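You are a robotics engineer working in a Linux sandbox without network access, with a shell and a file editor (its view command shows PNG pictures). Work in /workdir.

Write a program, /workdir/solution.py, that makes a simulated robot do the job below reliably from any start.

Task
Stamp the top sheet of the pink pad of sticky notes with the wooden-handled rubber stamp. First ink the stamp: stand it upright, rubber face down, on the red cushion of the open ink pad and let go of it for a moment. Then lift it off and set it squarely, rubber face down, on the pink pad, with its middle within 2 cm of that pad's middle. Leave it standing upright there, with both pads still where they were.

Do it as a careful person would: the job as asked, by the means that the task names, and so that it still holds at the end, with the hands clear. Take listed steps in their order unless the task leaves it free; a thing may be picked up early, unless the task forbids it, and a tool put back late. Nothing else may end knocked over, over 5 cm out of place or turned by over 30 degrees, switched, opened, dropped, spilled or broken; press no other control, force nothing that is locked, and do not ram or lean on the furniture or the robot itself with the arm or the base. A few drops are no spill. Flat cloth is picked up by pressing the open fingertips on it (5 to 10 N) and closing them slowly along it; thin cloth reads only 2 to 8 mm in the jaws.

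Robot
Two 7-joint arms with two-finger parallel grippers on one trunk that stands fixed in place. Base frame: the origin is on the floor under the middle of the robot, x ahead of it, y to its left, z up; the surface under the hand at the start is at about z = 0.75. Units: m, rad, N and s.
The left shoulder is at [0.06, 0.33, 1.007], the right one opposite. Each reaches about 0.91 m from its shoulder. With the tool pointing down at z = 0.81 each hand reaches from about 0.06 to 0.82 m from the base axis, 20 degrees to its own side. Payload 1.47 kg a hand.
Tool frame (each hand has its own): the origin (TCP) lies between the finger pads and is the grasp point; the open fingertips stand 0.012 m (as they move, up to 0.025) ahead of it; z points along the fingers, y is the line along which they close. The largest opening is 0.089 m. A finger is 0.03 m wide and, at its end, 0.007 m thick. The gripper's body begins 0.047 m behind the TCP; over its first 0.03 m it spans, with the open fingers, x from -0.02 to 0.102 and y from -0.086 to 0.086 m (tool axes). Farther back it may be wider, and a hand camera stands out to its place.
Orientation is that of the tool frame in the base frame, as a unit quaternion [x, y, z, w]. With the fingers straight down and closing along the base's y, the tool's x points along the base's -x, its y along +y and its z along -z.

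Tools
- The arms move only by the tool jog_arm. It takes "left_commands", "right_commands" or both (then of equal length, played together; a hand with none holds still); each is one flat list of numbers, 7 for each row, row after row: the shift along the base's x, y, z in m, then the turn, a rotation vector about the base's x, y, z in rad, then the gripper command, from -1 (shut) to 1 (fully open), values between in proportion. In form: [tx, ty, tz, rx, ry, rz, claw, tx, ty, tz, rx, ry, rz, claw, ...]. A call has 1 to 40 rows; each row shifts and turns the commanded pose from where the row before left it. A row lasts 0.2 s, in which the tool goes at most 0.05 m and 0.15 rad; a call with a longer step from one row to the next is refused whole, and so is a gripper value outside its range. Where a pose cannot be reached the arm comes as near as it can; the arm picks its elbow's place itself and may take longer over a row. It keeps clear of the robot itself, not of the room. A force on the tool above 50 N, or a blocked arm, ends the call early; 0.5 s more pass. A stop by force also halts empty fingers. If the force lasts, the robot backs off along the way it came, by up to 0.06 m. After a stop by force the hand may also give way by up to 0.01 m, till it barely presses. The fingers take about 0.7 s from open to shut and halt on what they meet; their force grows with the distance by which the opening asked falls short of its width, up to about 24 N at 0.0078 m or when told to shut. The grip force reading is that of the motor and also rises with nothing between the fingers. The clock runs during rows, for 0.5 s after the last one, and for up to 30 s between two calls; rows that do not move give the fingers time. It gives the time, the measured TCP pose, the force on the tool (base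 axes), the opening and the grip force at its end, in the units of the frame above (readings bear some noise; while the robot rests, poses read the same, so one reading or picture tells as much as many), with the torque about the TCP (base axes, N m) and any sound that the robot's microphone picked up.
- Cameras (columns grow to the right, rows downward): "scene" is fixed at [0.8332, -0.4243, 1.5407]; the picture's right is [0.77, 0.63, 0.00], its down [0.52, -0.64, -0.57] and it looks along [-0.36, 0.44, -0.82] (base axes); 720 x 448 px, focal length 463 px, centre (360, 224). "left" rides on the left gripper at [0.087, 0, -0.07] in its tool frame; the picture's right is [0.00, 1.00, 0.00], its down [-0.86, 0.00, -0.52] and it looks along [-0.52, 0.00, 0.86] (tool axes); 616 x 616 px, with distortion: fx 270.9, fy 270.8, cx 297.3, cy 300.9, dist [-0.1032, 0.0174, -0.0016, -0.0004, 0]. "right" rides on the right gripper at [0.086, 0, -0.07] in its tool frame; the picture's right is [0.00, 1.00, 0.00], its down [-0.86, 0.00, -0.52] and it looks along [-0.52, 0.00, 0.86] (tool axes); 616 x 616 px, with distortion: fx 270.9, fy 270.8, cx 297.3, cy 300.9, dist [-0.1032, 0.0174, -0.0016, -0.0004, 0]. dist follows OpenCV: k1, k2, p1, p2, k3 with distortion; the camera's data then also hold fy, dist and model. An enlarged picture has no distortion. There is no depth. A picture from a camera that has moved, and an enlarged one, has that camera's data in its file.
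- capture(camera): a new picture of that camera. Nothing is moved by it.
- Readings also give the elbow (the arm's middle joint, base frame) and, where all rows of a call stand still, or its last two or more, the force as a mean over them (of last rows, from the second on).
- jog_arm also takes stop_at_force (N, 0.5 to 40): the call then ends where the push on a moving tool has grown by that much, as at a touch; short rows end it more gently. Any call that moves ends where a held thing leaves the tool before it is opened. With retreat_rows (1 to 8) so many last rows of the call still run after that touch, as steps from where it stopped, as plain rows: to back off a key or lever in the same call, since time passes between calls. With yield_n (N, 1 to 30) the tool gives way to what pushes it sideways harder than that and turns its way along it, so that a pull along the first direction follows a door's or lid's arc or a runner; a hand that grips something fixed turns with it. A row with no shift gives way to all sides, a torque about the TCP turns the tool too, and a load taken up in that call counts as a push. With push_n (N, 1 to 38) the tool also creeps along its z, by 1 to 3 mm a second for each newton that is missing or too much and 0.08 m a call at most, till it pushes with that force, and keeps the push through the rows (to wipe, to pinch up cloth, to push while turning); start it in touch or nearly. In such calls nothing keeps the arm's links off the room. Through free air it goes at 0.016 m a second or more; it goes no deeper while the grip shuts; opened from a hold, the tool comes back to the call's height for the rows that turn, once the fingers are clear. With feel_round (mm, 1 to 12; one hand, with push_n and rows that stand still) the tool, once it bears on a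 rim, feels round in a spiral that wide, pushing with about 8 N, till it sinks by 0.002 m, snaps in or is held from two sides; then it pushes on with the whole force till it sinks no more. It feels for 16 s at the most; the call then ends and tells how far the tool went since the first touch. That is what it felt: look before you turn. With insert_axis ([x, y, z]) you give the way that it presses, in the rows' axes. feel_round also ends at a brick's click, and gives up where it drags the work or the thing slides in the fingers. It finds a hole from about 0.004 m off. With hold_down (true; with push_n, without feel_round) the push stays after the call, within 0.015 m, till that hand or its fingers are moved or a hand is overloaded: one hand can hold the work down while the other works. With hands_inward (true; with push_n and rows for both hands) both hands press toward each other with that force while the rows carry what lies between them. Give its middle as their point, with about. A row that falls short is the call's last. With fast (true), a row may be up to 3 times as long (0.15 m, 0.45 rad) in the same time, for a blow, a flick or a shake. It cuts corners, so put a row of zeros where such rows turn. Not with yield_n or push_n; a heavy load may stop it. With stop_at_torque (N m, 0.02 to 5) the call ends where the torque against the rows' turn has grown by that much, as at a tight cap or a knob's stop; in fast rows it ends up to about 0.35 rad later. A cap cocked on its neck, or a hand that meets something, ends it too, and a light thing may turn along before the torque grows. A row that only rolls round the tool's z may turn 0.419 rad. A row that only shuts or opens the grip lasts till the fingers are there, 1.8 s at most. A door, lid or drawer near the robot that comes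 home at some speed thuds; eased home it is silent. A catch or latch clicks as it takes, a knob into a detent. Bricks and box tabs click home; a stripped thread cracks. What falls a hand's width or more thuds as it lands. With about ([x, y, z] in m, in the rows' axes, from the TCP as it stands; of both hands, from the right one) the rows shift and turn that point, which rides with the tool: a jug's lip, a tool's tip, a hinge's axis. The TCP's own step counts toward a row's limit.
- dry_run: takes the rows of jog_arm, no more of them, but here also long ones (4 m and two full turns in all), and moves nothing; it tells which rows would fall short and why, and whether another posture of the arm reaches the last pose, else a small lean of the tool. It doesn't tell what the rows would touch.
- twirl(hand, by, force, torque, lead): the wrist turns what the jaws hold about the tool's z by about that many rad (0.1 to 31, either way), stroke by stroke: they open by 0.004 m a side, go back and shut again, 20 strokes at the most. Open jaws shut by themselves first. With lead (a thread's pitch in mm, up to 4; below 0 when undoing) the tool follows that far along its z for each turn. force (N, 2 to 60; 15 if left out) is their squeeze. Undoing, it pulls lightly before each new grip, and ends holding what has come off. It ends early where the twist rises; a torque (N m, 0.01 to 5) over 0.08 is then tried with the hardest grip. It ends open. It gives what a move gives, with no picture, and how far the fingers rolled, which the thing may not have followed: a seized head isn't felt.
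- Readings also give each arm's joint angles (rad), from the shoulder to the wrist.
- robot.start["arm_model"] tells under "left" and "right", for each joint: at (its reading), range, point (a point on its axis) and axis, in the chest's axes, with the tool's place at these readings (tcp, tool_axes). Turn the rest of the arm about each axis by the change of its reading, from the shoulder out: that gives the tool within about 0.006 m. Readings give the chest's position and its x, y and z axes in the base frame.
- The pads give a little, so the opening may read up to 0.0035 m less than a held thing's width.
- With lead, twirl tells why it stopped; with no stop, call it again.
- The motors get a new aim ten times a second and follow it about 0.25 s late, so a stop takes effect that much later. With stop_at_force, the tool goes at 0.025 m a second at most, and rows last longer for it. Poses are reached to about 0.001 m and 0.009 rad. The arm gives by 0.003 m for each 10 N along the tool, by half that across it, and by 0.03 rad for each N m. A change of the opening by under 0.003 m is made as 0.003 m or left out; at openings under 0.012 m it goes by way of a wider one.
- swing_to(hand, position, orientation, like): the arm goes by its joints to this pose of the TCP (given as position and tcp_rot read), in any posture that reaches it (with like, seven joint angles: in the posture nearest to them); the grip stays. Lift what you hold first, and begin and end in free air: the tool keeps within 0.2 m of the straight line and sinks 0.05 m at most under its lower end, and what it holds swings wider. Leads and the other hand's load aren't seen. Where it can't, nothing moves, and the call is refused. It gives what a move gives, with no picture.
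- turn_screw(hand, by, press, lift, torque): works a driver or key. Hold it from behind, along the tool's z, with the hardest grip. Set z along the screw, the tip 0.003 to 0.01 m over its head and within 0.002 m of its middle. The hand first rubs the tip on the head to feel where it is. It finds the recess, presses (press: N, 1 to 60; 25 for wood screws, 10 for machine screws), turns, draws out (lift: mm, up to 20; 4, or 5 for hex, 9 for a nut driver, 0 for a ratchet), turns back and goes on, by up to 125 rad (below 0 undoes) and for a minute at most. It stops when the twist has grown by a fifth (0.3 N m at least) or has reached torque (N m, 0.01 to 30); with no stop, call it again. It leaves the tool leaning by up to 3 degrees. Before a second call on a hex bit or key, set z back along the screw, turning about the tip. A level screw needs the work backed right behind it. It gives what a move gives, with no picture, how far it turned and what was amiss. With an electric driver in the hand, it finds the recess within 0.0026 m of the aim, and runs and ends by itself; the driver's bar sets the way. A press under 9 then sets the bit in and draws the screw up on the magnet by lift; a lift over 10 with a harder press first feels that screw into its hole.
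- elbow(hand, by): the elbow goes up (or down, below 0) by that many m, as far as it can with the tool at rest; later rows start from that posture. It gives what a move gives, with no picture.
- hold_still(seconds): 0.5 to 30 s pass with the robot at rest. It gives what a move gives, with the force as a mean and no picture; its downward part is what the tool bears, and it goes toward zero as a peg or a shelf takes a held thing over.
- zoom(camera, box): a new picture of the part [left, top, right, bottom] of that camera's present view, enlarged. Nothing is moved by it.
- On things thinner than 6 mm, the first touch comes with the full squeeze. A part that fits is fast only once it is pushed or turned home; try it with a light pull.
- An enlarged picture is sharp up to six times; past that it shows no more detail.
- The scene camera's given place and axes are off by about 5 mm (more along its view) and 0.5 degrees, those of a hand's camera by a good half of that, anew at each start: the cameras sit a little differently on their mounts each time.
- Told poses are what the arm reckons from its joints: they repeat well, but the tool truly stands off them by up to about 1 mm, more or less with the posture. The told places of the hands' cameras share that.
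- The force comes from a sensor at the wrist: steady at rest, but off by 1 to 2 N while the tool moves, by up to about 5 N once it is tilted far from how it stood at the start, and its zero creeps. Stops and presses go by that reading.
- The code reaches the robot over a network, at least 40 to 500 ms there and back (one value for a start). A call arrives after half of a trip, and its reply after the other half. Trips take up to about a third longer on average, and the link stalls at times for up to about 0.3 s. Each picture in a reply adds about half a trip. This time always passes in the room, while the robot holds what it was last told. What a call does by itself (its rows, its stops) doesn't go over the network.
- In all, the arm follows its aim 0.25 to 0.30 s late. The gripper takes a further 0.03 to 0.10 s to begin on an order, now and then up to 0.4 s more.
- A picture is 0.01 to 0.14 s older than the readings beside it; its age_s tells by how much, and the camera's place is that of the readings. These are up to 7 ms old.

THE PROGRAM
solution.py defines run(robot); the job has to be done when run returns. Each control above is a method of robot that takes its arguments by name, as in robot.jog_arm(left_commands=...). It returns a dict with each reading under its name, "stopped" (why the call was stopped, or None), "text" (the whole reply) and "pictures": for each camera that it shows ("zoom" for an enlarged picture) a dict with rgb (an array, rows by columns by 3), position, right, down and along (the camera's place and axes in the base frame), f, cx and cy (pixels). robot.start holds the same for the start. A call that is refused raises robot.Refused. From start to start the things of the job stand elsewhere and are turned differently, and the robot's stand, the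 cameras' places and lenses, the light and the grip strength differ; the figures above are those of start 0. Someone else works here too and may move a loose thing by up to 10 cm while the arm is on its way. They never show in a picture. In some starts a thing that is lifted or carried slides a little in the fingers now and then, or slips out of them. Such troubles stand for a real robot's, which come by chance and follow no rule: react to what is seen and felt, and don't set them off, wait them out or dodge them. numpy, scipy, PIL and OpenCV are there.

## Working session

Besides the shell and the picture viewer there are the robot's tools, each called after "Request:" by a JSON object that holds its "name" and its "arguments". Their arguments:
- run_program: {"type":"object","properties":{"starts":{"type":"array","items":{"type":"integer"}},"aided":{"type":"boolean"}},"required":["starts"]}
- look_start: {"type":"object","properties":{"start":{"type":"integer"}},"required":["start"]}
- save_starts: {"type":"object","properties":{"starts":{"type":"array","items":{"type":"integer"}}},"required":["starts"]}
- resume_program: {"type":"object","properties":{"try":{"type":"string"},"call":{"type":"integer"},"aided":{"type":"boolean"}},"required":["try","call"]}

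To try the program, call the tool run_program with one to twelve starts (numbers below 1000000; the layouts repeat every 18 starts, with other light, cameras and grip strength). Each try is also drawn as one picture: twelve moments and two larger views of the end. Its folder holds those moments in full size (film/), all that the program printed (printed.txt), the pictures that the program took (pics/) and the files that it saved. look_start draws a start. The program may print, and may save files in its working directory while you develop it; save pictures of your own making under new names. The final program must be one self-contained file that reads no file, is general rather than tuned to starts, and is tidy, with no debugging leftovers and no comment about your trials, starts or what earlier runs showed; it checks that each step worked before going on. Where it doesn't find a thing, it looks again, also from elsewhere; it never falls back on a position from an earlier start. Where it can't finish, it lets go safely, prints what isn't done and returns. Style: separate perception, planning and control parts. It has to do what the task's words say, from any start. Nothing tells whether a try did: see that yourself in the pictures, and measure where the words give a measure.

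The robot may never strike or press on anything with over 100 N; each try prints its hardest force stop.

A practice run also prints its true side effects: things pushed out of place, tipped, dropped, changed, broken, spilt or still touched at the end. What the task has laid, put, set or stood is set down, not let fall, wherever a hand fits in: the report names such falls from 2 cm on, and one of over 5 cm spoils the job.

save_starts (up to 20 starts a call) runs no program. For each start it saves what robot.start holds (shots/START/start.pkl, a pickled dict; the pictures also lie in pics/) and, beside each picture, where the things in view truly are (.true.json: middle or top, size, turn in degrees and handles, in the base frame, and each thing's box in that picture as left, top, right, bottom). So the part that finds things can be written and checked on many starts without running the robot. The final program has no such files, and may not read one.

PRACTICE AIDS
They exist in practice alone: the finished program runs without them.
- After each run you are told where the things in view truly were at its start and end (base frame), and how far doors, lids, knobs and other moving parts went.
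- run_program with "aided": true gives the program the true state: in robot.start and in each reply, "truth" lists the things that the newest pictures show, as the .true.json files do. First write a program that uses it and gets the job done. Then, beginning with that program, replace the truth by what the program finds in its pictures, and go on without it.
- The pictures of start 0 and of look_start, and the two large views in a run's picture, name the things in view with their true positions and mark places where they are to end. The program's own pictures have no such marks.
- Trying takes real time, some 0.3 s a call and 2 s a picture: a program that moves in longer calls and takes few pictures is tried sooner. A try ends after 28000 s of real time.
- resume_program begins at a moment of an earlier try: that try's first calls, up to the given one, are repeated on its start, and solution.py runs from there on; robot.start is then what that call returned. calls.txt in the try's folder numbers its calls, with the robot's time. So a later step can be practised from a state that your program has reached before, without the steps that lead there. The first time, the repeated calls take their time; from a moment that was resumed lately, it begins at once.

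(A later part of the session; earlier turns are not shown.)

View /workdir/pics/m.png

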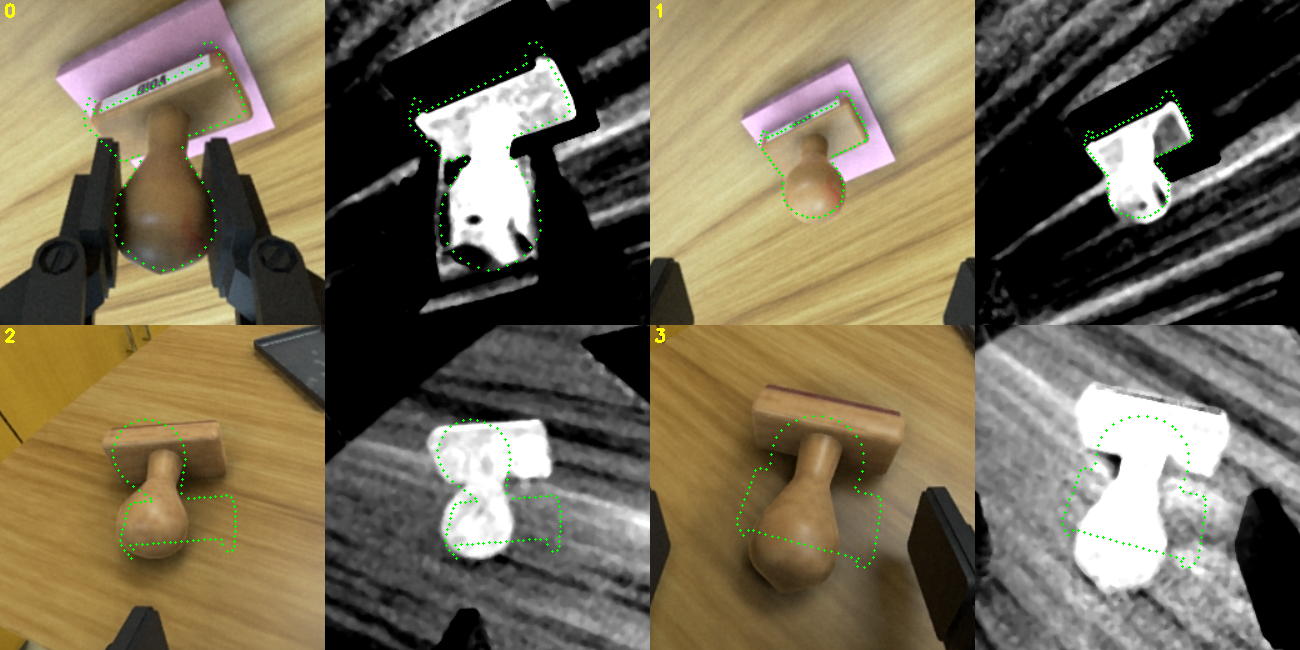

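```bash
cd /workdir && cat build.sh && cat src/a_head.py src/b_percept.py
```

```text
# build.sh [dev [extra]]
cat src/[a-e]_*.py > final.py
cp final.py per.py
cp final.py solution.py
[ "$1" = dev ] && cat dev_tail.py $2 >> solution.py
python3 -m py_compile solution.py
"""Ink a rubber stamp on the ink pad, then stand it on the pink sticky notes.

Perception fits the outlines of the known shapes to colour maps of the pictures.
Planning picks the hand and a grasp that reach both ends of a carry.
Control moves the arms, and the job ties these together and checks each step.
"""
from contextlib import suppress
from dataclasses import dataclass

import cv2
import numpy as np
from scipy.spatial.transform import Rotation

UP = np.array([0.0, 0.0, 1.0])
TABLE_Z = 0.75


# ---------------------------------------------------------------- geometry

def unit(vectors):
    return vectors / (np.linalg.norm(vectors, axis=-1, keepdims=True) + 1e-12)


def wrap(angle, period=2 * np.pi):
    return (angle + period / 2) % period - period / 2


def about(axis, angle=1.0):
    """The matrix of a turn about an axis."""
    return cv2.Rodrigues(np.asarray(axis, float) * angle)[0]


def turn_vector(rotation):
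    return Rotation.from_matrix(rotation).as_rotvec()


def distance(a, b):
    """Horizontal distance of two points."""
    return float(np.hypot(a[0] - b[0], a[1] - b[1]))


@dataclass(eq=False)
class Pose:
    position: np.ndarray
    rotation: np.ndarray

    def __matmul__(self, other):
        return Pose(self.place(other.position), self.rotation @ other.rotation)

    def inverse(self):
        return Pose(-self.position @ self.rotation, self.rotation.T)

    def place(self, points):
        return np.asarray(points) @ self.rotation.T + self.position

    def shifted(self, by):
        return Pose(self.position + by, self.rotation)

    def turned(self, rotation, pivot):
        return Pose(pivot + rotation @ (self.position - pivot), rotation @ self.rotation)

    def axis(self, index):
        return self.rotation[:, index]

    def near(self, other, metres, radians):
        return (np.linalg.norm(self.position - other.position) <= metres
                and np.linalg.norm(turn_vector(self.rotation @ other.rotation.T)) <= radians)

    @property
    def yaw(self):
        return np.arctan2(-self.rotation[0, 1], self.rotation[1, 1])

    @property
    def tilt(self):
        return np.arccos(np.clip(self.rotation[2, 2], -1, 1))


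def standing(position, yaw):
    return Pose(np.array(position, float), about(UP, yaw))


# ---------------------------------------------------------------- perception

def slab(length, width, levels, corner=0.0):
    """Corner points of a box round the z axis, with its upright edges chamfered."""
    return np.array([[sx * (length / 2 - dx), sy * (width / 2 - corner + dx), z]
                     for sx in (-1, 1) for sy in (-1, 1) for dx in {0.0, corner} for z in levels])


def lathe(profile):
    """Points of a solid of revolution, given as (height, radius) pairs."""
    angles = np.linspace(0, 2 * np.pi, 24, endpoint=False)
    return np.array([[r * np.cos(a), r * np.sin(a), z] for z, r in profile for a in angles])


@dataclass(eq=False)
class Shape:
    """A thing as convex parts in its own frame, and the colour map that shows it."""
    name: str
    colour: str
    parts: list
    period: float           # the turn about z after which it looks the same
    spill_penalty: float    # how much its colour outside the outline counts against a pose
    height: float           # of its frame when it stands on the table
    label: np.ndarray = None  # corners of a patch of another colour on the side towards -y


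KNOB = np.array([0.0, 0.0, 0.061])
KNOB_WIDTH = 0.031
STAMP = Shape("stamp", "wood", [
    slab(0.0605, 0.0302, [0.002, 0.015], corner=0.0015),
    lathe([(0.015, 0.009), (0.035, 0.0067)]),
    lathe([(0.035, 0.0067), (0.055, 0.0147), (0.061, 0.0154), (0.066, 0.0147), (0.072, 0.0098),
           (0.077, 0.0005)]),
], period=2 * np.pi, spill_penalty=1.0, height=TABLE_Z,
    label=np.array([[x, -0.015, z] for x in (-0.0245, 0.0245) for z in (0.005, 0.014)]))
CUSHION = Shape("ink cushion", "red", [slab(0.100, 0.062, [0.0])], np.pi, 3.0, TABLE_Z + 0.014)
NOTES = Shape("pink pad", "pink", [slab(0.076, 0.076, [0.0])], np.pi / 2, 3.0, TABLE_Z + 0.010)
OPEN_FINGER = np.array([[x, y, z] for x in (-0.0145, 0.0155) for y, z in
                        ((0.0445, 0.0105), (0.0512, 0.0105), (0.0528, -0.022), (0.0445, -0.022))])
FINGERS = Shape("open fingers", "dark", [OPEN_FINGER, OPEN_FINGER * [1, -1, 1]], 2 * np.pi, 1.0, 0.0)
WORK_AREA = (np.array([0.28, -0.62]), np.array([0.95, 0.36]))


def ramp(values, zero, one):
    return np.clip((values - zero) / (one - zero), 0, 1)


def share_of_peak(image, size):
    """Each value as a share of the highest near it, which keeps blur from widening a patch."""
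    return image / (cv2.dilate(image, np.ones((size, size))) + 1)


def grid(low, high, step):
    xs, ys = (np.arange(a, b + step / 2, step) for a, b in zip(low, high))
    return np.stack(np.meshgrid(xs, ys, [0.0]), axis=-1).reshape(-1, 3)


class View:
    """One picture: its camera and, for each colour of the job, a map from 0 to 1."""

    def __init__(self, picture):
        self.camera = picture
        self.eye = np.array(picture["position"], float)
        self.axes = np.array([picture["right"], picture["down"], picture["along"]], float)
        rgb = cv2.GaussianBlur(picture["rgb"].astype(np.float32), (0, 0), 0.9)
        r, g, b = rgb[..., 0], rgb[..., 1], rgb[..., 2]
        hue = np.degrees(np.arctan2(np.sqrt(3) * (g - b), 2 * r - g - b))
        saturation = (r - rgb.min(axis=2)) / (r + 1)
        red_ratio = np.log((r + 2) / (g + 2))
        # Colours are taken relative to the table's, which cancels the camera's colour cast.
        woody = (hue > 25) & (hue < 48) & (saturation > 0.28)
        redder = self._table_median(hue, woody, 38.0) - hue
        red_ratio -= self._table_median(red_ratio, woody, 0.22)
        lit = ramp(r, 20, 40)
        rosy = ramp(redder, 18, 30) * ramp(redder, 105, 90) * lit
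        red = rosy * ramp(red_ratio, 0.18, 0.3)
        pink = rosy * ramp(red_ratio, 0.28, 0.18) * ramp(saturation, 0.07, 0.13) * ramp(r, 45, 65)
        # Hue is the same in shade and in glare; the stamp is about 5 degrees redder than the table.
        wood = ramp(redder, -1, 6.5) * ramp(redder, 26, 18) * ramp(saturation, 0.18, 0.3) * lit
        self.maps = {"wood": cv2.medianBlur(wood.astype(np.float32), 5),
                     "red": red * ramp(share_of_peak((r - g) * red, 11), 0.3, 0.8),
                     "pink": pink * ramp(share_of_peak(r * pink, 41), 0.55, 0.8),
                     "dark": ramp(r / self._table_median(r, woody, 130.0), 0.75, 0.35)}

    def _table_median(self, image, woody, usual):
        values = self._sample(np.where(woody, image, np.nan), grid(*WORK_AREA, 0.005) + TABLE_Z * UP)
        values = values[np.isfinite(values)]
        return np.median(values) if len(values) > 200 else usual

    def pixels(self, points):
        """Where points show in the picture; far outside it for those out of sight."""
        local = ((points - self.eye) @ self.axes.T).astype(np.float32)
        depth = np.maximum(local[..., 2], 1e-3)
        x, y = local[..., 0] / depth, local[..., 1] / depth
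        rr = x * x + y * y
        hidden = rr > 4
        camera = self.camera
        if camera.get("dist") is not None:
            k1, k2, p1, p2, k3 = map(float, camera["dist"])
            rr = np.minimum(rr, 4)
            gain = 1 + rr * (k1 + rr * (k2 + rr * k3))
            x, y = (x * gain + 2 * p1 * x * y + p2 * (rr + 2 * x * x),
                    y * gain + 2 * p2 * x * y + p1 * (rr + 2 * y * y))
        u = camera["cx"] + camera["f"] * x
        v = camera["cy"] + camera.get("fy", camera["f"]) * y
        return np.where(hidden, -99, u).astype(np.float32), np.where(hidden, -99, v).astype(np.float32)

    def _sample(self, image, points):
        u, v = (np.ravel(c) for c in self.pixels(points))
        rows = -(-len(u) // 1024)
        u, v = (np.resize(c, (rows, 1024)) for c in (u, v))
        values = cv2.remap(image.astype(np.float32, copy=False), u, v, cv2.INTER_LINEAR,
                           borderMode=cv2.BORDER_CONSTANT, borderValue=float("nan"))
        return values.ravel()[:points.size // 3].reshape(points.shape[:-1])

    def sample(self, colour, points):
        """The colour map at these points of the room; NaN outside the picture."""
        return self._sample(self.maps[colour], points)

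    def pixel_size(self, point):
        return np.linalg.norm(point - self.eye) / self.camera["f"]


def rim(points, eye, spacing):
    """Evenly spaced points on a convex part's outline, their normals, and those of its sides."""
    rays = points - eye
    ahead = unit(rays.mean(axis=0))
    side = unit(np.cross(ahead, np.eye(3)[np.argmin(np.abs(ahead))]))
    depths = rays @ ahead
    flat = rays @ np.array([side, np.cross(ahead, side)]).T * (depths.mean() / depths)[:, None]
    order = cv2.convexHull((flat * 1000).astype(np.float32), returnPoints=False).ravel()
    order = np.append(order, order[0])
    planes = unit(np.cross(rays[order[:-1]], rays[order[1:]]))
    planes *= -np.sign(planes @ ahead)[:, None]
    way = np.append(0, np.cumsum(np.linalg.norm(np.diff(flat[order], axis=0), axis=1)))
    at = np.arange(spacing / 2, way[-1], spacing)
    samples = np.stack([np.interp(at, way, column) for column in points[order].T], axis=1)
    return samples, planes[np.searchsorted(way, at) - 1], planes


def outline(shape, pose, eye, spacing):
    """Points where the shape's colour ends as seen from the eye, with normals out of that colour."""
    rims = [rim(pose.place(part), eye, spacing) for part in shape.parts]
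    points, normals = [], []
    for index, (samples, outward, _) in enumerate(rims):
        free = np.ones(len(samples), bool)
        for other, (_, _, planes) in enumerate(rims):
            if other != index:
                free &= ((samples - eye) @ planes.T).max(axis=1) > 0.0005
        points.append(samples[free])
        normals.append(outward[free])
    if shape.label is None or unit(pose.position - eye) @ pose.axis(1) < 0.08:
        return np.vstack(points), np.vstack(normals)
    # A label that faces the eye cuts a notch out of the lower edge.
    samples, outward, _ = rim(pose.place(shape.label), eye, spacing)
    points, normals = np.vstack(points + [samples]), np.vstack(normals + [-outward])
    x, y, z = pose.inverse().place(points).T
    half_width, side, bottom = shape.label[:, 0].max(), *shape.label[0, 1:]
    kept = (np.abs(x) > half_width + 0.001) | (y > side + 0.003) | (z > bottom + 0.0005)
    return points[kept], normals[kept]


def contrast(view, shape, points, normals, gap):
    """Mean drop of the shape's colour across an outline."""
    inside = view.sample(shape.colour, points - gap * normals)
    outside = view.sample(shape.colour, points + gap * normals)
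    return np.nan_to_num(inside - shape.spill_penalty * outside).mean(axis=-1)


def find_edges(view, shape, points, normals, reach, width):
    """How far along each normal the colour drops, and by how much."""
    step = width / 3
    count = int(np.ceil(reach / step)) + 3
    offsets = np.arange(-count, count + 1) * step
    values = view.sample(shape.colour, points[:, None] + offsets[:, None] * normals[:, None])
    windows = np.lib.stride_tricks.sliding_window_view(values, 7, axis=1)
    drops = np.nan_to_num(windows @ np.array([1, 1, 1, 0, -1, -1, -1]) / 3)
    offsets = offsets[3:-3]
    best = np.argmax(drops * (1 - 0.4 * (offsets / offsets[-1]) ** 2), axis=1)
    strength = drops[np.arange(len(best)), best]
    near = np.abs(np.arange(len(offsets)) - best[:, None]) <= 2
    weights = near * np.maximum(drops - 0.5 * strength[:, None], 0) + 1e-9
    return weights @ offsets / weights.sum(axis=1), strength


@dataclass(eq=False)
class Sighting:
    pose: Pose
    score: float    # contrast along the outline, 0 to 1
    support: float  # share of the outline that has an edge on it


LEAST_SCORE, CLEAR_SCORE = 0.3, 0.45
ON_PLANE = np.array([0.02, 0.02, 0, 0, 0, 0.5])
IN_FINGERS = np.array([0.0003, 0.0003, 0.004, 0.1, 0.1, 0.1])


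def fit(view, shape, guess, spread=ON_PLANE):
    """Draw the outline onto the picture's edges; spread is the guess's error in x, y, z and turns."""
    pose, total = guess, np.zeros(6)
    width = max(0.0018, 2 * view.pixel_size(guess.position))
    for reach in (0.008, 0.006, 0.005, 0.004, 0.003, 0.003, 0.002, 0.002):
        points, normals = outline(shape, pose, view.eye, 0.0025)
        reach = max(reach, width)
        offsets, strength = find_edges(view, shape, points, normals, reach, width)
        pivot = pose.place(shape.parts[-1].mean(axis=0))
        slopes = np.hstack([normals, np.cross(points - pivot, normals)]) * spread
        change = np.zeros(6)
        for _ in range(3):
            misses = (offsets - slopes @ change) / (0.3 * reach)
            weights = ramp(strength, 0.12, 0.5) / (1 + misses ** 2) ** 2 / (0.6 * reach) ** 2
            weighted = slopes.T * weights
            change = np.linalg.solve(weighted @ slopes + np.eye(6), weighted @ offsets - total)
        total += change
        change = change * spread
        pose = pose.turned(about(change[3:]), pivot).shifted(change[:3])
    points, normals = outline(shape, pose, view.eye, 0.0025)
    offsets, strength = find_edges(view, shape, points, normals, 2 * width, width)
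    support = np.mean((strength > 0.2) & (np.abs(offsets) < 0.7 * width))
    return Sighting(pose, float(contrast(view, shape, points, normals, 1.2 * width)), float(support))


def search(view, shape, rests, low, high, count=3):
    """The best sightings within an x-y box; rests are the poses the thing may have at x = y = 0."""
    step, tile = 0.006, 0.06
    shifts = grid(np.full(2, (step - tile) / 2), np.full(2, (tile - step) / 2), step)
    middle, reach = (low + high) / 2, np.maximum(np.ceil((high - low) / tile - 1e-6) - 1, 0) * tile / 2
    guesses = []
    for centre in grid(middle - reach, middle + reach, tile):
        if not np.nansum(view.sample(shape.colour, centre + shifts + rests[0].position)) > 2:
            continue
        for rest in rests:
            points, normals = outline(shape, rest.shifted(centre), view.eye, 0.007)
            scores = contrast(view, shape, points + shifts[:, None], normals, 0.004)
            guesses.append((scores.max(), rest.shifted(centre + shifts[scores.argmax()])))
    guesses.sort(key=lambda guess: -guess[0])
    places = []
    for score, guess in guesses:
        if score < max(0.05, 0.5 * guesses[0][0]):
            break
        place = next((p for p in places if distance(p[0].position, guess.position) < 0.035), None)
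        if place is None and len(places) < count:
            places.append([guess])
        elif place is not None and len(place) < 6:
            place.append(guess)
    return [max((fit(view, shape, guess) for guess in place), key=lambda s: s.score) for place in places]


def turns_of(pose, period, step):
    """The pose turned about the upright through its origin, in steps through one period."""
    return [pose.turned(about(UP, yaw), pose.position) for yaw in np.arange(0, period - 0.01, step)]


def upright_rests(shape, height):
    return turns_of(standing(height * UP, 0.0), shape.period, shape.period / 16)


def fallen_rests():
    """The stamp's poses on a long side, and those on an end of its block and its knob."""
    families = []
    for axis, angle, height in (([1, 0, 0], np.pi / 2, 0.016), ([0, 1, 0], 1.88, 0.034)):
        lying = [Pose((TABLE_Z + height) * UP, about(axis, sign * angle)) for sign in (-1, 1)]
        families.append([rest for pose in lying for rest in turns_of(pose, 2 * np.pi, np.pi / 8)])
    return families


def around(position, reach):
    return position[:2] - reach, position[:2] + reach


def locate(views, shape, families, area):
    """The pose that the views bear out best, as the clearest of them shows it; None if none does."""
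    best, best_total = None, 0.0
    for view in views:
        for found in (s for rests in families for s in search(view, shape, rests, *area)):
            if found.score < LEAST_SCORE:
                continue
            position = found.pose.position
            rest = found.pose.shifted(position * [-1, -1, 0])
            others = [s for other in views if other is not view
                      for s in search(other, shape, [rest], *around(position, 0.03), count=1)]
            total = found.score + 0.9 * sum(max(s.score - 0.15, 0) for s in others)
            if total > best_total:
                best, best_total = found, total
    return best


def held_stamp(view, gripped):
    """The stamp's pose in the fingers: as it was gripped, unless it is clearly seen to have slid."""
    slid = fit(view, STAMP, gripped, IN_FINGERS)
    if slid.score > CLEAR_SCORE and not slid.pose.near(gripped, 0.009, 0.11):
        return slid.pose
    kept = fit(view, STAMP, gripped, ON_PLANE / 4)
    return kept.pose if kept.score > CLEAR_SCORE else gripped


def mount_error(view, tool):
    """How far a hand camera sits off its told place (tool axes), by where it shows the open fingers."""
    seen = fit(view, FINGERS, tool, np.array([0.005, 0.005, 0.005, 0, 0, 0]))
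    return -tool.inverse().place(seen.pose.position) if seen.support > 0.6 else None
```

```bash
cd /workdir && cat src/c_plan.py src/d_control.py
```

```text
# ---------------------------------------------------------------- planning

GRIP_DEPTH = 0.003         # of the knob's middle beyond the TCP
STAND_OFF = 0.08           # from where the hand looks before it grips and after it lets go
CARRY_Z = TABLE_Z + 0.103  # of the knob: the face clears the low things on the table
TRAVEL_Z = TABLE_Z + 0.22  # of the empty hand
BEST_LEAN = np.radians(10)  # at which the hand's camera sees both the knob and the block
FINGERTIPS = slab(0.03, 0.1, [0.024])
HAND_BODY = np.vstack([slab(0.122, 0.172, [-0.047]) + [0.041, 0, 0], slab(0.11, 0.11, [-0.12])])


def tool_rotation(heading, lean=0.0):
    """Fingers down, turned by heading; a positive lean puts the camera on the low side."""
    return about(UP, heading) @ about([0, 1, 0], np.pi - lean)


def backed_off(tool):
    return tool.shifted(-STAND_OFF * tool.axis(2))


def carrying(tool, held):
    """The tool pose straight over this one at which the held stamp is at carrying height."""
    return tool.shifted((CARRY_Z - (tool @ held).place(KNOB)[2]) * UP)


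def goals_on(pad, pad_pose):
    """The poses of the stamp in the middle of a pad, with its edges along the pad's."""
    return turns_of(pad_pose, 2 * np.pi, pad.period)


def goals_facing(stamp, shoulder):
    """Poses of a fallen stamp, turned where it lies, from which that shoulder's arm can right it."""
    middle = stamp.place(KNOB / 2)
    turned = (stamp.turned(about(UP, yaw), middle) for yaw in np.radians(np.arange(0, 360, 15)))
    return [goal for goal in turned if unit(goal.axis(2)[:2]) @ unit((shoulder - middle)[:2]) > 0.8]


class Reach:
    """Where one arm can put its tool, judged by its link lengths and the roll of its wrist."""

    def __init__(self, start, side):
        model = start["arm_model"][side]
        shoulder, elbow, wrist = np.array(model["point"])[[0, 3, 4]]
        forward, hand = np.array(model["tool_axes"][2]), model["tcp"] - wrist
        self.shoulder = shoulder + start["chest position"]
        self.stretch = np.linalg.norm(elbow - shoulder) + np.linalg.norm(wrist - elbow)
        self.hand_length = hand @ forward
        self.hand_offset = np.linalg.norm(hand - self.hand_length * forward)
        self.shoulder_sense = np.sign(model["axis"][0][2])
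        self.roll_sense = np.sign(-forward @ model["axis"][6])

    def bearing(self, position):
        return np.arctan2(*(position - self.shoulder)[1::-1])

    def wind(self, tool):
        """How far the wrist is rolled from the middle of its range."""
        return wrap(tool.yaw - self.bearing(tool.position) - np.pi)

    def twist(self, tool, wind, target):
        """The turn about the upright from tool to target that doesn't roll the wrist past its end."""
        change = self.wind(target) - wind
        if abs(wrap(change)) < 0.3:
            change = wrap(change)
        return change + self.bearing(target.position) - self.bearing(tool.position)

    def slack(self, tool):
        """How much the arm lacks of being fully stretched."""
        wrist = tool.position - self.hand_length * tool.axis(2) - self.shoulder
        along = wrist @ tool.axis(2)
        across = np.linalg.norm(wrist - along * tool.axis(2))
        return self.stretch - np.hypot(along, across - self.hand_offset)

    def strain(self, tool):
        """A cost for nearing the arm's limits at this pose or just off it; infinite beyond them."""
        slack = min(self.slack(tool.shifted(0.04 * UP)), self.slack(backed_off(tool)) + 0.01)
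        wind = abs(self.wind(tool))
        if slack < 0.012 or wind > 2.8:
            return np.inf
        return 30 * max(0.05 - slack, 0) + 2 * max(wind - 2.5, 0)

    def risen(self, tool):
        """The tool taken up to travelling height, and drawn in if the arm is too short for that."""
        tool = tool.shifted(max(TRAVEL_Z - tool.position[2], 0) * UP)
        inward = unit((self.shoulder - tool.position) * [1, 1, 0])
        return tool.shifted(1.3 * max(0.035 - self.slack(tool), 0) * inward)

    def ready_pose(self, tool):
        """A pose in free air on the way to this one, with the same wind of the wrist."""
        span = distance(tool.position, self.shoulder)
        position = self.shoulder + (tool.position - self.shoulder) * np.clip(span, 0.35, 0.55) / span
        return Pose(np.append(position[:2], TRAVEL_Z), tool_rotation(tool.yaw))

    def posture(self, tool):
        """Rough joint angles for a tool that points down, with the elbow up over the arm's line."""
        return [float(self.shoulder_sense * self.bearing(tool.position)), 0.5, 0.0, 1.7, 0.0, 1.1,
                float(self.roll_sense * self.wind(tool))]


@dataclass(eq=False)
class Carry:
    """One way to move the stamp: the tool's poses as it grips and as it lets go."""
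    side: str
    grasp: Pose
    release: Pose
    held: Pose
    cost: float

    @property
    def way(self):
        return [backed_off(self.grasp), self.grasp, carrying(self.grasp, self.held),
                carrying(self.release, self.held), self.release, backed_off(self.release)]

    @property
    def ends_upright(self):
        return (self.release @ self.held).tilt < 0.1

    def resembles(self, other):
        return (self.side == other.side and self.grasp.near(other.grasp, 0.03, 0.3)
                and self.release.near(other.release, 0.03, 0.3))


def clears_table(tool):
    return tool.axis(2)[2] < -0.3 and tool.place(HAND_BODY)[:, 2].min() > TABLE_Z + 0.025


def grasps(stamp):
    """Tool poses that pinch the knob across the stamp's axis, each with a cost for its lean."""
    for heading in np.radians(np.arange(0, 360, 10)):
        for lean in np.radians(np.arange(-65, 36, 5)):
            rotation = tool_rotation(heading, lean)
            along_x, along_y, along_z = stamp.axis(2) @ rotation
            if abs(along_y) > 0.3 or along_z > 0.6:
                continue
            grasp = Pose(stamp.place(KNOB) - GRIP_DEPTH * rotation[:, 2], rotation)
            grasp = grasp.shifted(max(TABLE_Z + 0.003 - grasp.place(FINGERTIPS)[:, 2].min(), 0) * UP)
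            if clears_table(grasp):
                lean_to_stamp = np.arctan2(-along_x, -along_z)
                yield grasp, 2 * abs(lean_to_stamp - BEST_LEAN) + (lean_to_stamp < -0.05)


def plan_carries(side, reach, wind, stamp, goals, handicap):
    """The ways for one arm, whose wrist now has this wind, to move the stamp to one of the goals."""
    carries = []
    for grasp, cost in grasps(stamp):
        held, grasp_wind = grasp.inverse() @ stamp, reach.wind(grasp)
        cost += handicap + 0.1 * abs(grasp_wind - wind) + reach.strain(grasp)
        for goal in goals if cost < np.inf else []:
            release = goal @ held.inverse()
            total = cost + reach.strain(release) + 0.2 * abs(reach.twist(grasp, grasp_wind, release))
            if total < np.inf and clears_table(release):
                carries.append(Carry(side, grasp, release, held, total))
    return carries


def plan_releases(reach, tool, wind, held, goals):
    """The tool poses that put the held stamp on one of the goals, the easiest first."""
    releases = [goal @ held.inverse() for goal in goals]
    return sorted((r for r in releases if abs(reach.wind(r)) < 2.95 and clears_table(r)),
                  key=lambda r: min(reach.strain(r), 3) + 0.2 * abs(reach.twist(tool, wind, r)))


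# ---------------------------------------------------------------- control

OPEN, SHUT = 1.0, -1.0
MOST_ROWS = 40


class Setback(Exception):
    """A step failed in a way that another attempt may mend."""


class Arm:
    """One arm and its gripper; a move that doesn't end as asked raises Setback."""

    def __init__(self, robot, side):
        self.robot, self.side = robot, side
        self.reach = Reach(robot.start, side)
        self.reply = robot.start
        self.claw = OPEN
        self.in_posture = False

    def reading(self, name):
        return self.reply[f"{self.side}_{name}"]

    @property
    def pose(self):
        return Pose(np.array(self.reading("position")),
                    Rotation.from_quat(self.reading("tcp_rot")).as_matrix())

    @property
    def wind(self):
        roll = self.reach.roll_sense * self.reading("joint angles")[6]
        return roll + wrap(self.reach.wind(self.pose) - roll)

    @property
    def holds_knob(self):
        return self.claw == SHUT and abs(self.reading("opening") - KNOB_WIDTH) < 0.007

    def _rows(self, way, step, turn):
        pose, wind, rows = self.pose, self.wind, []
        for target in way:
            twist = self.reach.twist(pose, wind, target)
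            swing = turn_vector(about(UP, -twist) @ target.rotation @ pose.rotation.T)
            shift = target.position - pose.position
            count = 1 + int(max(np.linalg.norm(shift) / step, (abs(twist) + np.linalg.norm(swing)) / turn))
            stages = [about(UP, twist * s) @ about(swing, s) for s in np.linspace(0, 1, count + 1)]
            rows += [[*shift / count, *turn_vector(b @ a.T), self.claw] for a, b in zip(stages, stages[1:])]
            wind += twist + self.reach.bearing(pose.position) - self.reach.bearing(target.position)
            pose = target
        return rows

    def _commands(self, rows):
        return {f"{self.side}_commands": np.ravel(rows).tolist()}

    def can_follow(self, way):
        rows = self._rows(way, 0.15, 0.45)[:MOST_ROWS]
        return "would fall short" not in self.robot.dry_run(**self._commands(rows))["text"]

    def move(self, *way, step=0.04, turn=0.13, **options):
        """Go through these poses; True if a touch that the options ask for ended the move."""
        rows = self._rows(way, step, turn)
        for first in range(0, len(rows), MOST_ROWS):
            self.reply = self.robot.jog_arm(**self._commands(rows[first:first + MOST_ROWS]), **options)
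            stopped = self.reply["stopped"]
            if stopped and "as much as was asked" in stopped:
                return True
            if stopped:
                raise Setback(stopped)
        if not self.pose.near(way[-1], 0.006, 0.06):
            self.in_posture = False
            raise Setback(f"the {self.side} hand fell short")
        return False

    def rise(self):
        if self.pose.position[2] < TRAVEL_Z - 0.03:
            with suppress(Setback):
                self.move(self.reach.risen(self.pose))

    def travel(self, target):
        """Take the empty hand up, then to a pose in free air, with the elbow up."""
        self.rise()
        try:
            self.reply = self.robot.swing_to(
                hand=self.side, position=target.position.tolist(), like=self.reach.posture(target),
                orientation=Rotation.from_matrix(target.rotation).as_quat().tolist())
        except self.robot.Refused:
            self.move(target)
        self.in_posture = True

    def grip(self, claw):
        if claw != self.claw:
            self.claw = claw
            self.reply = self.robot.jog_arm(**self._commands([[0.0] * 6 + [claw]]))

    def touch_down(self, lowest):
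        """Lower the held thing till it bears on something with a light push; False if it never does."""
        hanging = self.reading("contact_force")[2]
        for _ in range(3):
            if not self.move(lowest, step=0.005, stop_at_force=3):
                return False
            self.move(self.pose.shifted(-0.002 * UP))
            if self.reading("contact_force")[2] - hanging > 1.2:
                return True
        return False


class Eyes:
    """Takes pictures, and corrects each hand camera's place by how it shows the open fingers."""

    def __init__(self, robot, arms):
        self.robot, self.arms = robot, arms
        self.mount_errors = {side: [] for side in arms}

    def view(self, camera, reply=None):
        view = View((reply or self.robot.capture(camera=camera))["pictures"][camera])
        if camera in self.arms:
            arm, errors = self.arms[camera], self.mount_errors[camera]
            error = mount_error(view, arm.pose) if arm.claw == OPEN else None
            if error is not None:
                errors.append(error)
            if errors:
                view.eye += arm.pose.rotation @ np.median(errors, axis=0)
        return view

    def all_views(self, reply=None):
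        return [self.view(camera, reply) for camera in ("scene", *self.arms)]
```

```bash
cd /workdir && cat src/e_job.py dev_tail.py dev_topple.py
```

```text
# ---------------------------------------------------------------- the job

PADS = (CUSHION, NOTES)
ATTEMPTS = 6
MOVED_BY = 0.13  # how far from its last place a thing is looked for first
PARKED = {"left": Pose(np.array([0.31, 0.40, 1.06]), tool_rotation(-0.9)),
          "right": Pose(np.array([0.31, -0.40, 1.06]), tool_rotation(0.9))}
LOOKOUTS = [("right", 0.50, -0.42, 0.6), ("left", 0.50, 0.14, -1.2), ("right", 0.52, -0.15, -0.8),
            ("right", 0.50, -0.10, 3.2)]  # hand, x, y and heading


class Unfinished(Exception):
    """The job cannot be carried on."""


class Job:
    def __init__(self, robot):
        self.arms = {side: Arm(robot, side) for side in PARKED}
        self.eyes = Eyes(robot, self.arms)
        self.start_views = self.eyes.all_views(robot.start)
        self.places = {}       # where each thing was last seen
        self.misses = 0        # how often the stamp wasn't where a search had put it
        self.may_lie = False   # whether the stamp may have fallen over
        self.failed = []       # carries that the arm could not follow
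        self.parked = set()
        self.arm = None
        self.carry = None
        self.gripped = None    # the stamp's pose in the tool frame as it was gripped
        self.held = None       # and as it was last seen

    # ---- finding things

    def rests(self, shape):
        upright = [upright_rests(shape, shape.height)]
        return upright + fallen_rests() if shape is STAMP and self.may_lie else upright

    def outlooks(self):
        """Sets of views: from where the hands are, with the arms aside, then from over the table."""
        yield self.start_views or self.eyes.all_views()
        self.start_views = None
        for side in self.arms:
            self.park(side)
        yield self.eyes.all_views()
        for side, x, y, heading in LOOKOUTS:
            self.use(side).travel(Pose(np.array([x, y, TRAVEL_Z]), tool_rotation(heading)))
            yield [self.eyes.view(side), self.eyes.view("scene")]

    def find(self, shape):
        """Search the table, from more places each time that a search has misled."""
        views = []
        for count, more in enumerate(self.outlooks()):
            views += more
            if count >= min(self.misses, 3):
                seen = locate(views, shape, self.rests(shape), WORK_AREA)
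                if seen:
                    self.places[shape] = seen.pose
                    return
        raise Unfinished(f"the {shape.name} was not found")

    def spot(self, view, pad, least_score=LEAST_SCORE):
        """Look for a pad near its last place, and note where it is; False if it doesn't show."""
        seen = locate([view], pad, self.rests(pad), around(self.places[pad].position, MOVED_BY))
        if not seen or seen.score < least_score:
            return False
        self.places[pad] = seen.pose
        return True

    def floor_at(self, position):
        for pad in PADS:
            if (np.abs(self.places[pad].inverse().place(position)[:2]) < pad.parts[0].max(axis=0)[:2]).all():
                return pad.height
        return TABLE_Z

    def spot_stamp(self, view, reach):
        """Like spot, but the stamp may stand on the table or on a pad, or it may lie."""
        stamp = self.places[STAMP]
        for _ in range(2):
            floor = self.floor_at(stamp.position)
            families = [upright_rests(STAMP, floor)] + (fallen_rests() if self.may_lie else [])
            seen = locate([view], STAMP, families, around(stamp.position, reach))
            if not seen:
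                return False
            stamp = seen.pose
            if self.floor_at(stamp.position) == floor:
                break
        self.places[STAMP] = stamp
        return True

    # ---- choosing and placing the arms

    def park(self, side):
        if side not in self.parked:
            self.arms[side].travel(PARKED[side])
            self.parked.add(side)

    def use(self, side):
        """Make this arm the working one, with the other out of its way."""
        self.start_views = None
        self.park(next(other for other in self.arms if other != side))
        self.parked.discard(side)
        self.arm = self.arms[side]
        return self.arm

    def carries(self, pad):
        """Ways to move the stamp onto the pad, best first, and then ways to turn a fallen one round."""
        stamp = self.places[STAMP]
        nearest = min(self.arms.values(), key=lambda arm: max(
            distance(arm.reach.shoulder, place.position) for place in self.places.values()))
        choices = [goals_on(pad, self.places[pad])]
        if stamp.tilt > 1:
            choices.append(goals_facing(stamp, nearest.reach.shoulder))
        for goals in choices:
            yield from sorted((carry for side, arm in self.arms.items() for carry in plan_carries(
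                side, arm.reach, arm.wind, stamp, goals, handicap=0.0 if arm is nearest else 1.5)),
                key=lambda carry: carry.cost)

    def choose_carry(self, pad):
        """The best carry that an arm can follow; that arm is left ready to begin it."""
        for carry in self.carries(pad):
            if any(carry.resembles(other) for other in self.failed):
                continue
            arm = self.use(carry.side)
            if arm.in_posture and arm.pose.near(carry.way[0], 0.2, 0.7) and arm.can_follow(carry.way):
                return carry
            with suppress(Setback):
                arm.travel(arm.reach.ready_pose(carry.grasp))
                if arm.can_follow(carry.way):
                    return carry
            self.failed.append(carry)
        raise Unfinished(f"no hand reaches both the stamp and the {pad.name}")

    # ---- moving the stamp

    def hover_over_stamp(self, pad):
        """Bring a hand over the stamp, and follow the stamp if it has been moved."""
        self.carry = self.choose_carry(pad)
        for _ in range(5):
            self.arm.move(self.carry.way[0])
            if not self.spot_stamp(self.eyes.view(self.arm.side), MOVED_BY):
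                self.misses += 1
                raise Setback("the stamp is not where it was seen")
            looked_from = self.arm.pose
            self.carry = self.choose_carry(pad)
            if looked_from.near(self.carry.way[0], 0.03, 0.4):
                return
        raise Setback("the stamp's place stays unsure")

    def pick_up(self, pad):
        self.hover_over_stamp(pad)
        arm, stamp = self.arm, self.places[STAMP]
        arm.move(backed_off(self.carry.grasp))
        if arm.move(self.carry.grasp, step=0.005, stop_at_force=5):
            raise Setback("the fingers met something on their way to the knob")
        seen = fit(self.eyes.view(arm.side), STAMP, stamp)
        if seen.score < LEAST_SCORE or distance(seen.pose.place(KNOB), stamp.place(KNOB)) > 0.01:
            raise Setback("the knob is not between the fingers")
        arm.grip(SHUT)
        if not arm.holds_knob:
            raise Setback("the fingers missed the knob")
        held = arm.pose.inverse() @ (seen.pose if seen.support > 0.6 else stamp)
        self.gripped = self.held = held.shifted(held.place(KNOB) * [0, -1, 0])  # the jaws centre the knob
        arm.move(carrying(arm.pose, self.held), step=0.015)

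    def check_hold(self):
        """Make sure that the stamp is in the fingers and note how it sits there; gives the view."""
        arm = self.arm
        if not arm.holds_knob:
            raise Setback("the stamp has slipped out")
        view = self.eyes.view(arm.side)
        self.held = arm.pose.inverse() @ held_stamp(view, arm.pose @ self.gripped)
        return view

    def release_pose(self, pad):
        arm, goals = self.arm, goals_on(pad, self.places[pad])
        for release in plan_releases(arm.reach, arm.pose, arm.wind, self.held, goals):
            if arm.pose.near(release, 0.05, 0.1) or arm.can_follow([carrying(release, self.held), release]):
                return release
        raise Setback(f"the {pad.name} is out of reach with this grip")

    def carry_over(self, tool):
        self.arm.move(carrying(self.arm.pose, self.held), carrying(tool, self.held), step=0.025, turn=0.1)

    def hover_over(self, pad):
        """Bring the stamp over the pad, following the pad if it has been moved; gives the release pose."""
        release = self.release_pose(pad)
        for _ in range(5):
            self.carry_over(release)
            if not self.spot(self.check_hold(), pad):
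                seen = locate(self.eyes.all_views(), pad, self.rests(pad), WORK_AREA)
                if not seen:
                    del self.places[pad]
                    raise Setback(f"the {pad.name} is not where it was seen")
                self.places[pad] = seen.pose
            release = self.release_pose(pad)
            if self.arm.pose.near(carrying(release, self.held), 0.02, 0.2):
                self.carry_over(release)
                return release
        raise Setback(f"the place of the {pad.name} stays unsure")

    def put_on(self, pad):
        """Set the held stamp down on the pad, and let go once the pad bears it."""
        for _ in range(3):
            release = self.hover_over(pad)
            # The first descent ends above the table, in case the pad has gone meanwhile.
            for overrun in (0.007, 0.02):
                bears = self.arm.touch_down(release.shifted(-overrun * UP))
                self.spot(self.check_hold(), pad, CLEAR_SCORE)
                if not stands_on(pad, self.places[pad], self.arm.pose @ self.held, leeway=1.5):
                    break
                if bears:
                    self.let_go()
                    return
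        raise Setback(f"the stamp would not settle on the {pad.name}")

    def let_go(self):
        self.places[STAMP] = self.arm.pose @ self.held
        self.arm.grip(OPEN)
        with suppress(Setback):
            self.arm.move(backed_off(self.arm.pose), step=0.02)

    def check_standing(self, pad):
        view = self.eyes.view(self.arm.side)
        if not (self.spot(view, pad) and self.spot_stamp(view, 0.03)
                and stands_on(pad, self.places[pad], self.places[STAMP])):
            raise Setback(f"the stamp does not stand in the middle of the {pad.name}")

    def put_aside(self, tool):
        """Lower the held stamp onto whatever is under this tool pose, and let go."""
        with suppress(Setback):
            self.carry_over(tool)
        with suppress(Setback):
            self.arm.touch_down(self.arm.pose.shifted((TABLE_Z + 0.005 - CARRY_Z) * UP))
        if self.arm.holds_knob:
            self.let_go()

    def free_hand(self):
        """Put a held stamp back where it was taken from, and take the hand up and open it."""
        if self.arm is None:
            return
        if self.arm.holds_knob:
            self.put_aside(self.carry.grasp)
        self.arm.rise()
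        self.arm.grip(OPEN)

    def stand_stamp_on(self, pad):
        self.may_lie, self.misses, self.failed = False, 0, []
        for _ in range(ATTEMPTS):
            try:
                for shape in (*PADS, STAMP):
                    if shape not in self.places:
                        self.find(shape)
                self.pick_up(pad)
                if not self.carry.ends_upright:
                    self.put_aside(self.carry.release)
                    raise Setback("the fallen stamp had to be turned round first")
                self.put_on(pad)
                self.check_standing(pad)
                return
            except Setback as setback:
                print(f"Trying again: {setback}")
                if self.carry and not self.arm.in_posture:
                    self.failed.append(self.carry)
                self.may_lie = True
            finally:
                self.free_hand()
            self.places.pop(STAMP, None)
        raise Unfinished(f"{ATTEMPTS} attempts failed")


def stands_on(pad, pad_pose, stamp, leeway=1.0):
    """Whether the stamp is upright in the middle of the pad, with its edges along the pad's."""
    return (distance(stamp.position, pad_pose.position) < 0.009 * leeway and stamp.tilt < 0.2
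            and abs(wrap(stamp.yaw - pad_pose.yaw, pad.period)) < 0.13 * leeway)


def run(robot):
    job = Job(robot)
    for index, pad in enumerate(PADS):
        try:
            job.stand_stamp_on(pad)
        except (Unfinished, robot.Refused) as reason:
            left = " or the ".join(pad.name for pad in PADS[index:])
            print(f"Not done: the stamp was not stood on the {left}, as {reason}.")
            break
    else:
        print("Done: the inked stamp stands on the pink pad.")


# ================= development logging only
import builtins, pickle, sys as _sys, time as _time
_log = open('log.txt', 'w'); _LOG = []; _T = {}; _J = []
def _say(*a): builtins.print(*a, file=_log, flush=True)
def print(*a):
    builtins.print(*a); _say('>>>', *a)
def _truth(r):
    for t in r.get('truth', []):
        _T['cushion' if 'top' in t and t['name'] == 'ink pad' else t['name']] = t
def _who():
    f = _sys._getframe(2); names = []
    while f:
        if isinstance(f.f_locals.get('self'), Job) and f.f_code.co_name != 'w': names.append(f.f_code.co_name)
        f = f.f_back
    return '<'.join(names[:2])
class _Proxy:
    def __init__(s, robot): s.r = robot; s.start = robot.start; s.Refused = robot.Refused; s.n = 0; _truth(robot.start)
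    def __getattr__(s, name):
        def call(**k):
            who = _who()
            try: r = getattr(s.r, name)(**k)
            except s.Refused as e:
                s.n += 1; _say(s.n, name, who, 'REFUSED', str(e)[:300]); raise
            s.n += 1; _truth(r)
            side = k.get('hand') or next((x[:-9] for x in k if x.endswith('_commands')), None)
            if name == 'capture':
                a = _J[0].arms.get(k['camera'])
                _LOG.append(dict(tag=who, n=s.n, camera=k['camera'], cam=r['pictures'][k['camera']], truth={k: dict(v) for k, v in _T.items()}, tool=a and (a.pose.position, a.pose.rotation, a.claw),
                                 held=_J[0].gripped and (_J[0].gripped.position, _J[0].gripped.rotation), mount=a and list(_J[0].eyes.mount_errors[a.side])))
                st = _T.get('rubber stamp')
                _say(s.n, 'capture', k['camera'], who, st and ('TRUE stamp', st['centre'], st['yaw'], st['tilt'], st['handles'][0], 'cush', _T['cushion']['top'][:2], _T['cushion']['yaw'], 'notes', _T['sticky notes']['centre'][:2], _T['sticky notes']['yaw']))
            elif name == 'dry_run': _say(s.n, 'dry', who, r['text'][:200].replace('\n', ' '))
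            elif side: _say(s.n, name[:5], side[0], who, 't', r['time'], np.round(r[side + '_position'], 3).tolist(), 'j', np.round(r[side + '_joint angles'], 2).tolist(), 'open', r[side + '_opening'], r[side + '_finger_force'], 'F', r[side + '_contact_force'], 'STOP ' + r['stopped'][:90] if r['stopped'] else '', *[l for l in r['text'].split('\n') if 'sound' in l.lower() or 'heard' in l.lower()])
            return r
        return call
def _est(name, shape, pose):
    t = _T.get({'stamp': 'rubber stamp', 'ink cushion': 'cushion', 'pink pad': 'sticky notes'}[shape.name])
    line = f'      est {name} {shape.name} {pose.position.round(3).tolist()} yaw {np.degrees(pose.yaw):.0f} tilt {np.degrees(pose.tilt):.0f}'
    if t:
        e = (pose.place([0, 0, 0.039]) - t['centre'] if shape is STAMP else np.append(pose.position[:2] - t.get('top', t.get('centre'))[:2], 0)) * 1000
        line += f' ERR {e.round(0).astype(int).tolist()} {np.degrees(wrap(pose.yaw - np.radians(t["yaw"]), min(shape.period, np.pi))):.0f}'
    return line
_locate, _held_stamp, _choose = locate, held_stamp, Job.choose_carry
def locate(views, shape, families, area):
    s = _locate(views, shape, families, area)
    _say(_est('locate%d' % len(views), shape, s.pose) + ' score %.2f/%.2f' % (s.score, s.support) if s else '      est none ' + shape.name); return s
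def held_stamp(view, expected):
    s = _held_stamp(view, expected)
    _say(_est('prior', STAMP, expected)); _say(_est('held', STAMP, s)); return s
def w(self, pad):
    c = _choose(self, pad); r = self.arm.reach
    _say('      plan', c.side, 'heading %.0f tilt %.0f->%.0f wind %.2f->%.2f slack %.3f %.3f cost %.2f' % (np.degrees(c.grasp.yaw), 180 - np.degrees(c.grasp.tilt), 180 - np.degrees(c.release.tilt), r.wind(c.grasp), r.wind(c.release), r.slack(c.grasp), r.slack(c.release), c.cost)); return c
Job.choose_carry = w
_init, _run = Job.__init__, run
def _new_init(self, robot):
    _J.append(self); _init(self, robot)
Job.__init__ = _new_init
def _before(robot): pass
def run(robot):
    t0 = _time.process_time()
    try:
        p = _Proxy(robot); _before(p); _run(p)
    finally:
        _say('cpu', round(_time.process_time() - t0, 1)); pickle.dump(_LOG, open('log.pkl', 'wb'))

# dev: lay the stamp down first, to practise righting it
_stand = Job.stand_stamp_on
def _topple(self, pad):
    if pad is CUSHION:
        rng = np.random.default_rng(int(self.arms['left'].pose.position[0] * 1e4))
        for s in (*PADS, STAMP): self.find(s)
        st = self.places[STAMP]; F = fallen_rests()
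        for _ in range(50):
            lie = F[int(rng.random() < FAMILY1)][rng.integers(32)]
            lie = lie.shifted((st.position - lie.place(KNOB / 2)) * [1, 1, 0] + 0.014 * UP)
            C = sorted((c for side, arm in self.arms.items() for c in plan_carries(side, arm.reach, arm.wind, st, [lie], 0)), key=lambda c: c.cost)
            if C: break
        self.carries = lambda pad: sorted((c for side, arm in self.arms.items() for c in plan_carries(side, arm.reach, arm.wind, self.places[STAMP], [lie], 0)), key=lambda c: c.cost)
        try:
            self.pick_up(pad); self.carry_over(self.carry.release); self.arm.move(self.carry.release, step=0.005, stop_at_force=3); self.let_go()
        except Setback as e: print('laying', e)
        self.free_hand(); del self.carries; self.places.pop(STAMP); _say('=========== LAID')
        self.rests = lambda shape: [upright_rests(shape, shape.height)] + (fallen_rests() if shape is STAMP else [])
        _pick = self.pick_up
        def pick(p):
            self.may_lie = self.may_lie or p is CUSHION; _pick(p)
        self.pick_up = pick
    _stand(self, pad)
Job.stand_stamp_on = _topple
FAMILY1 = 0.2
```

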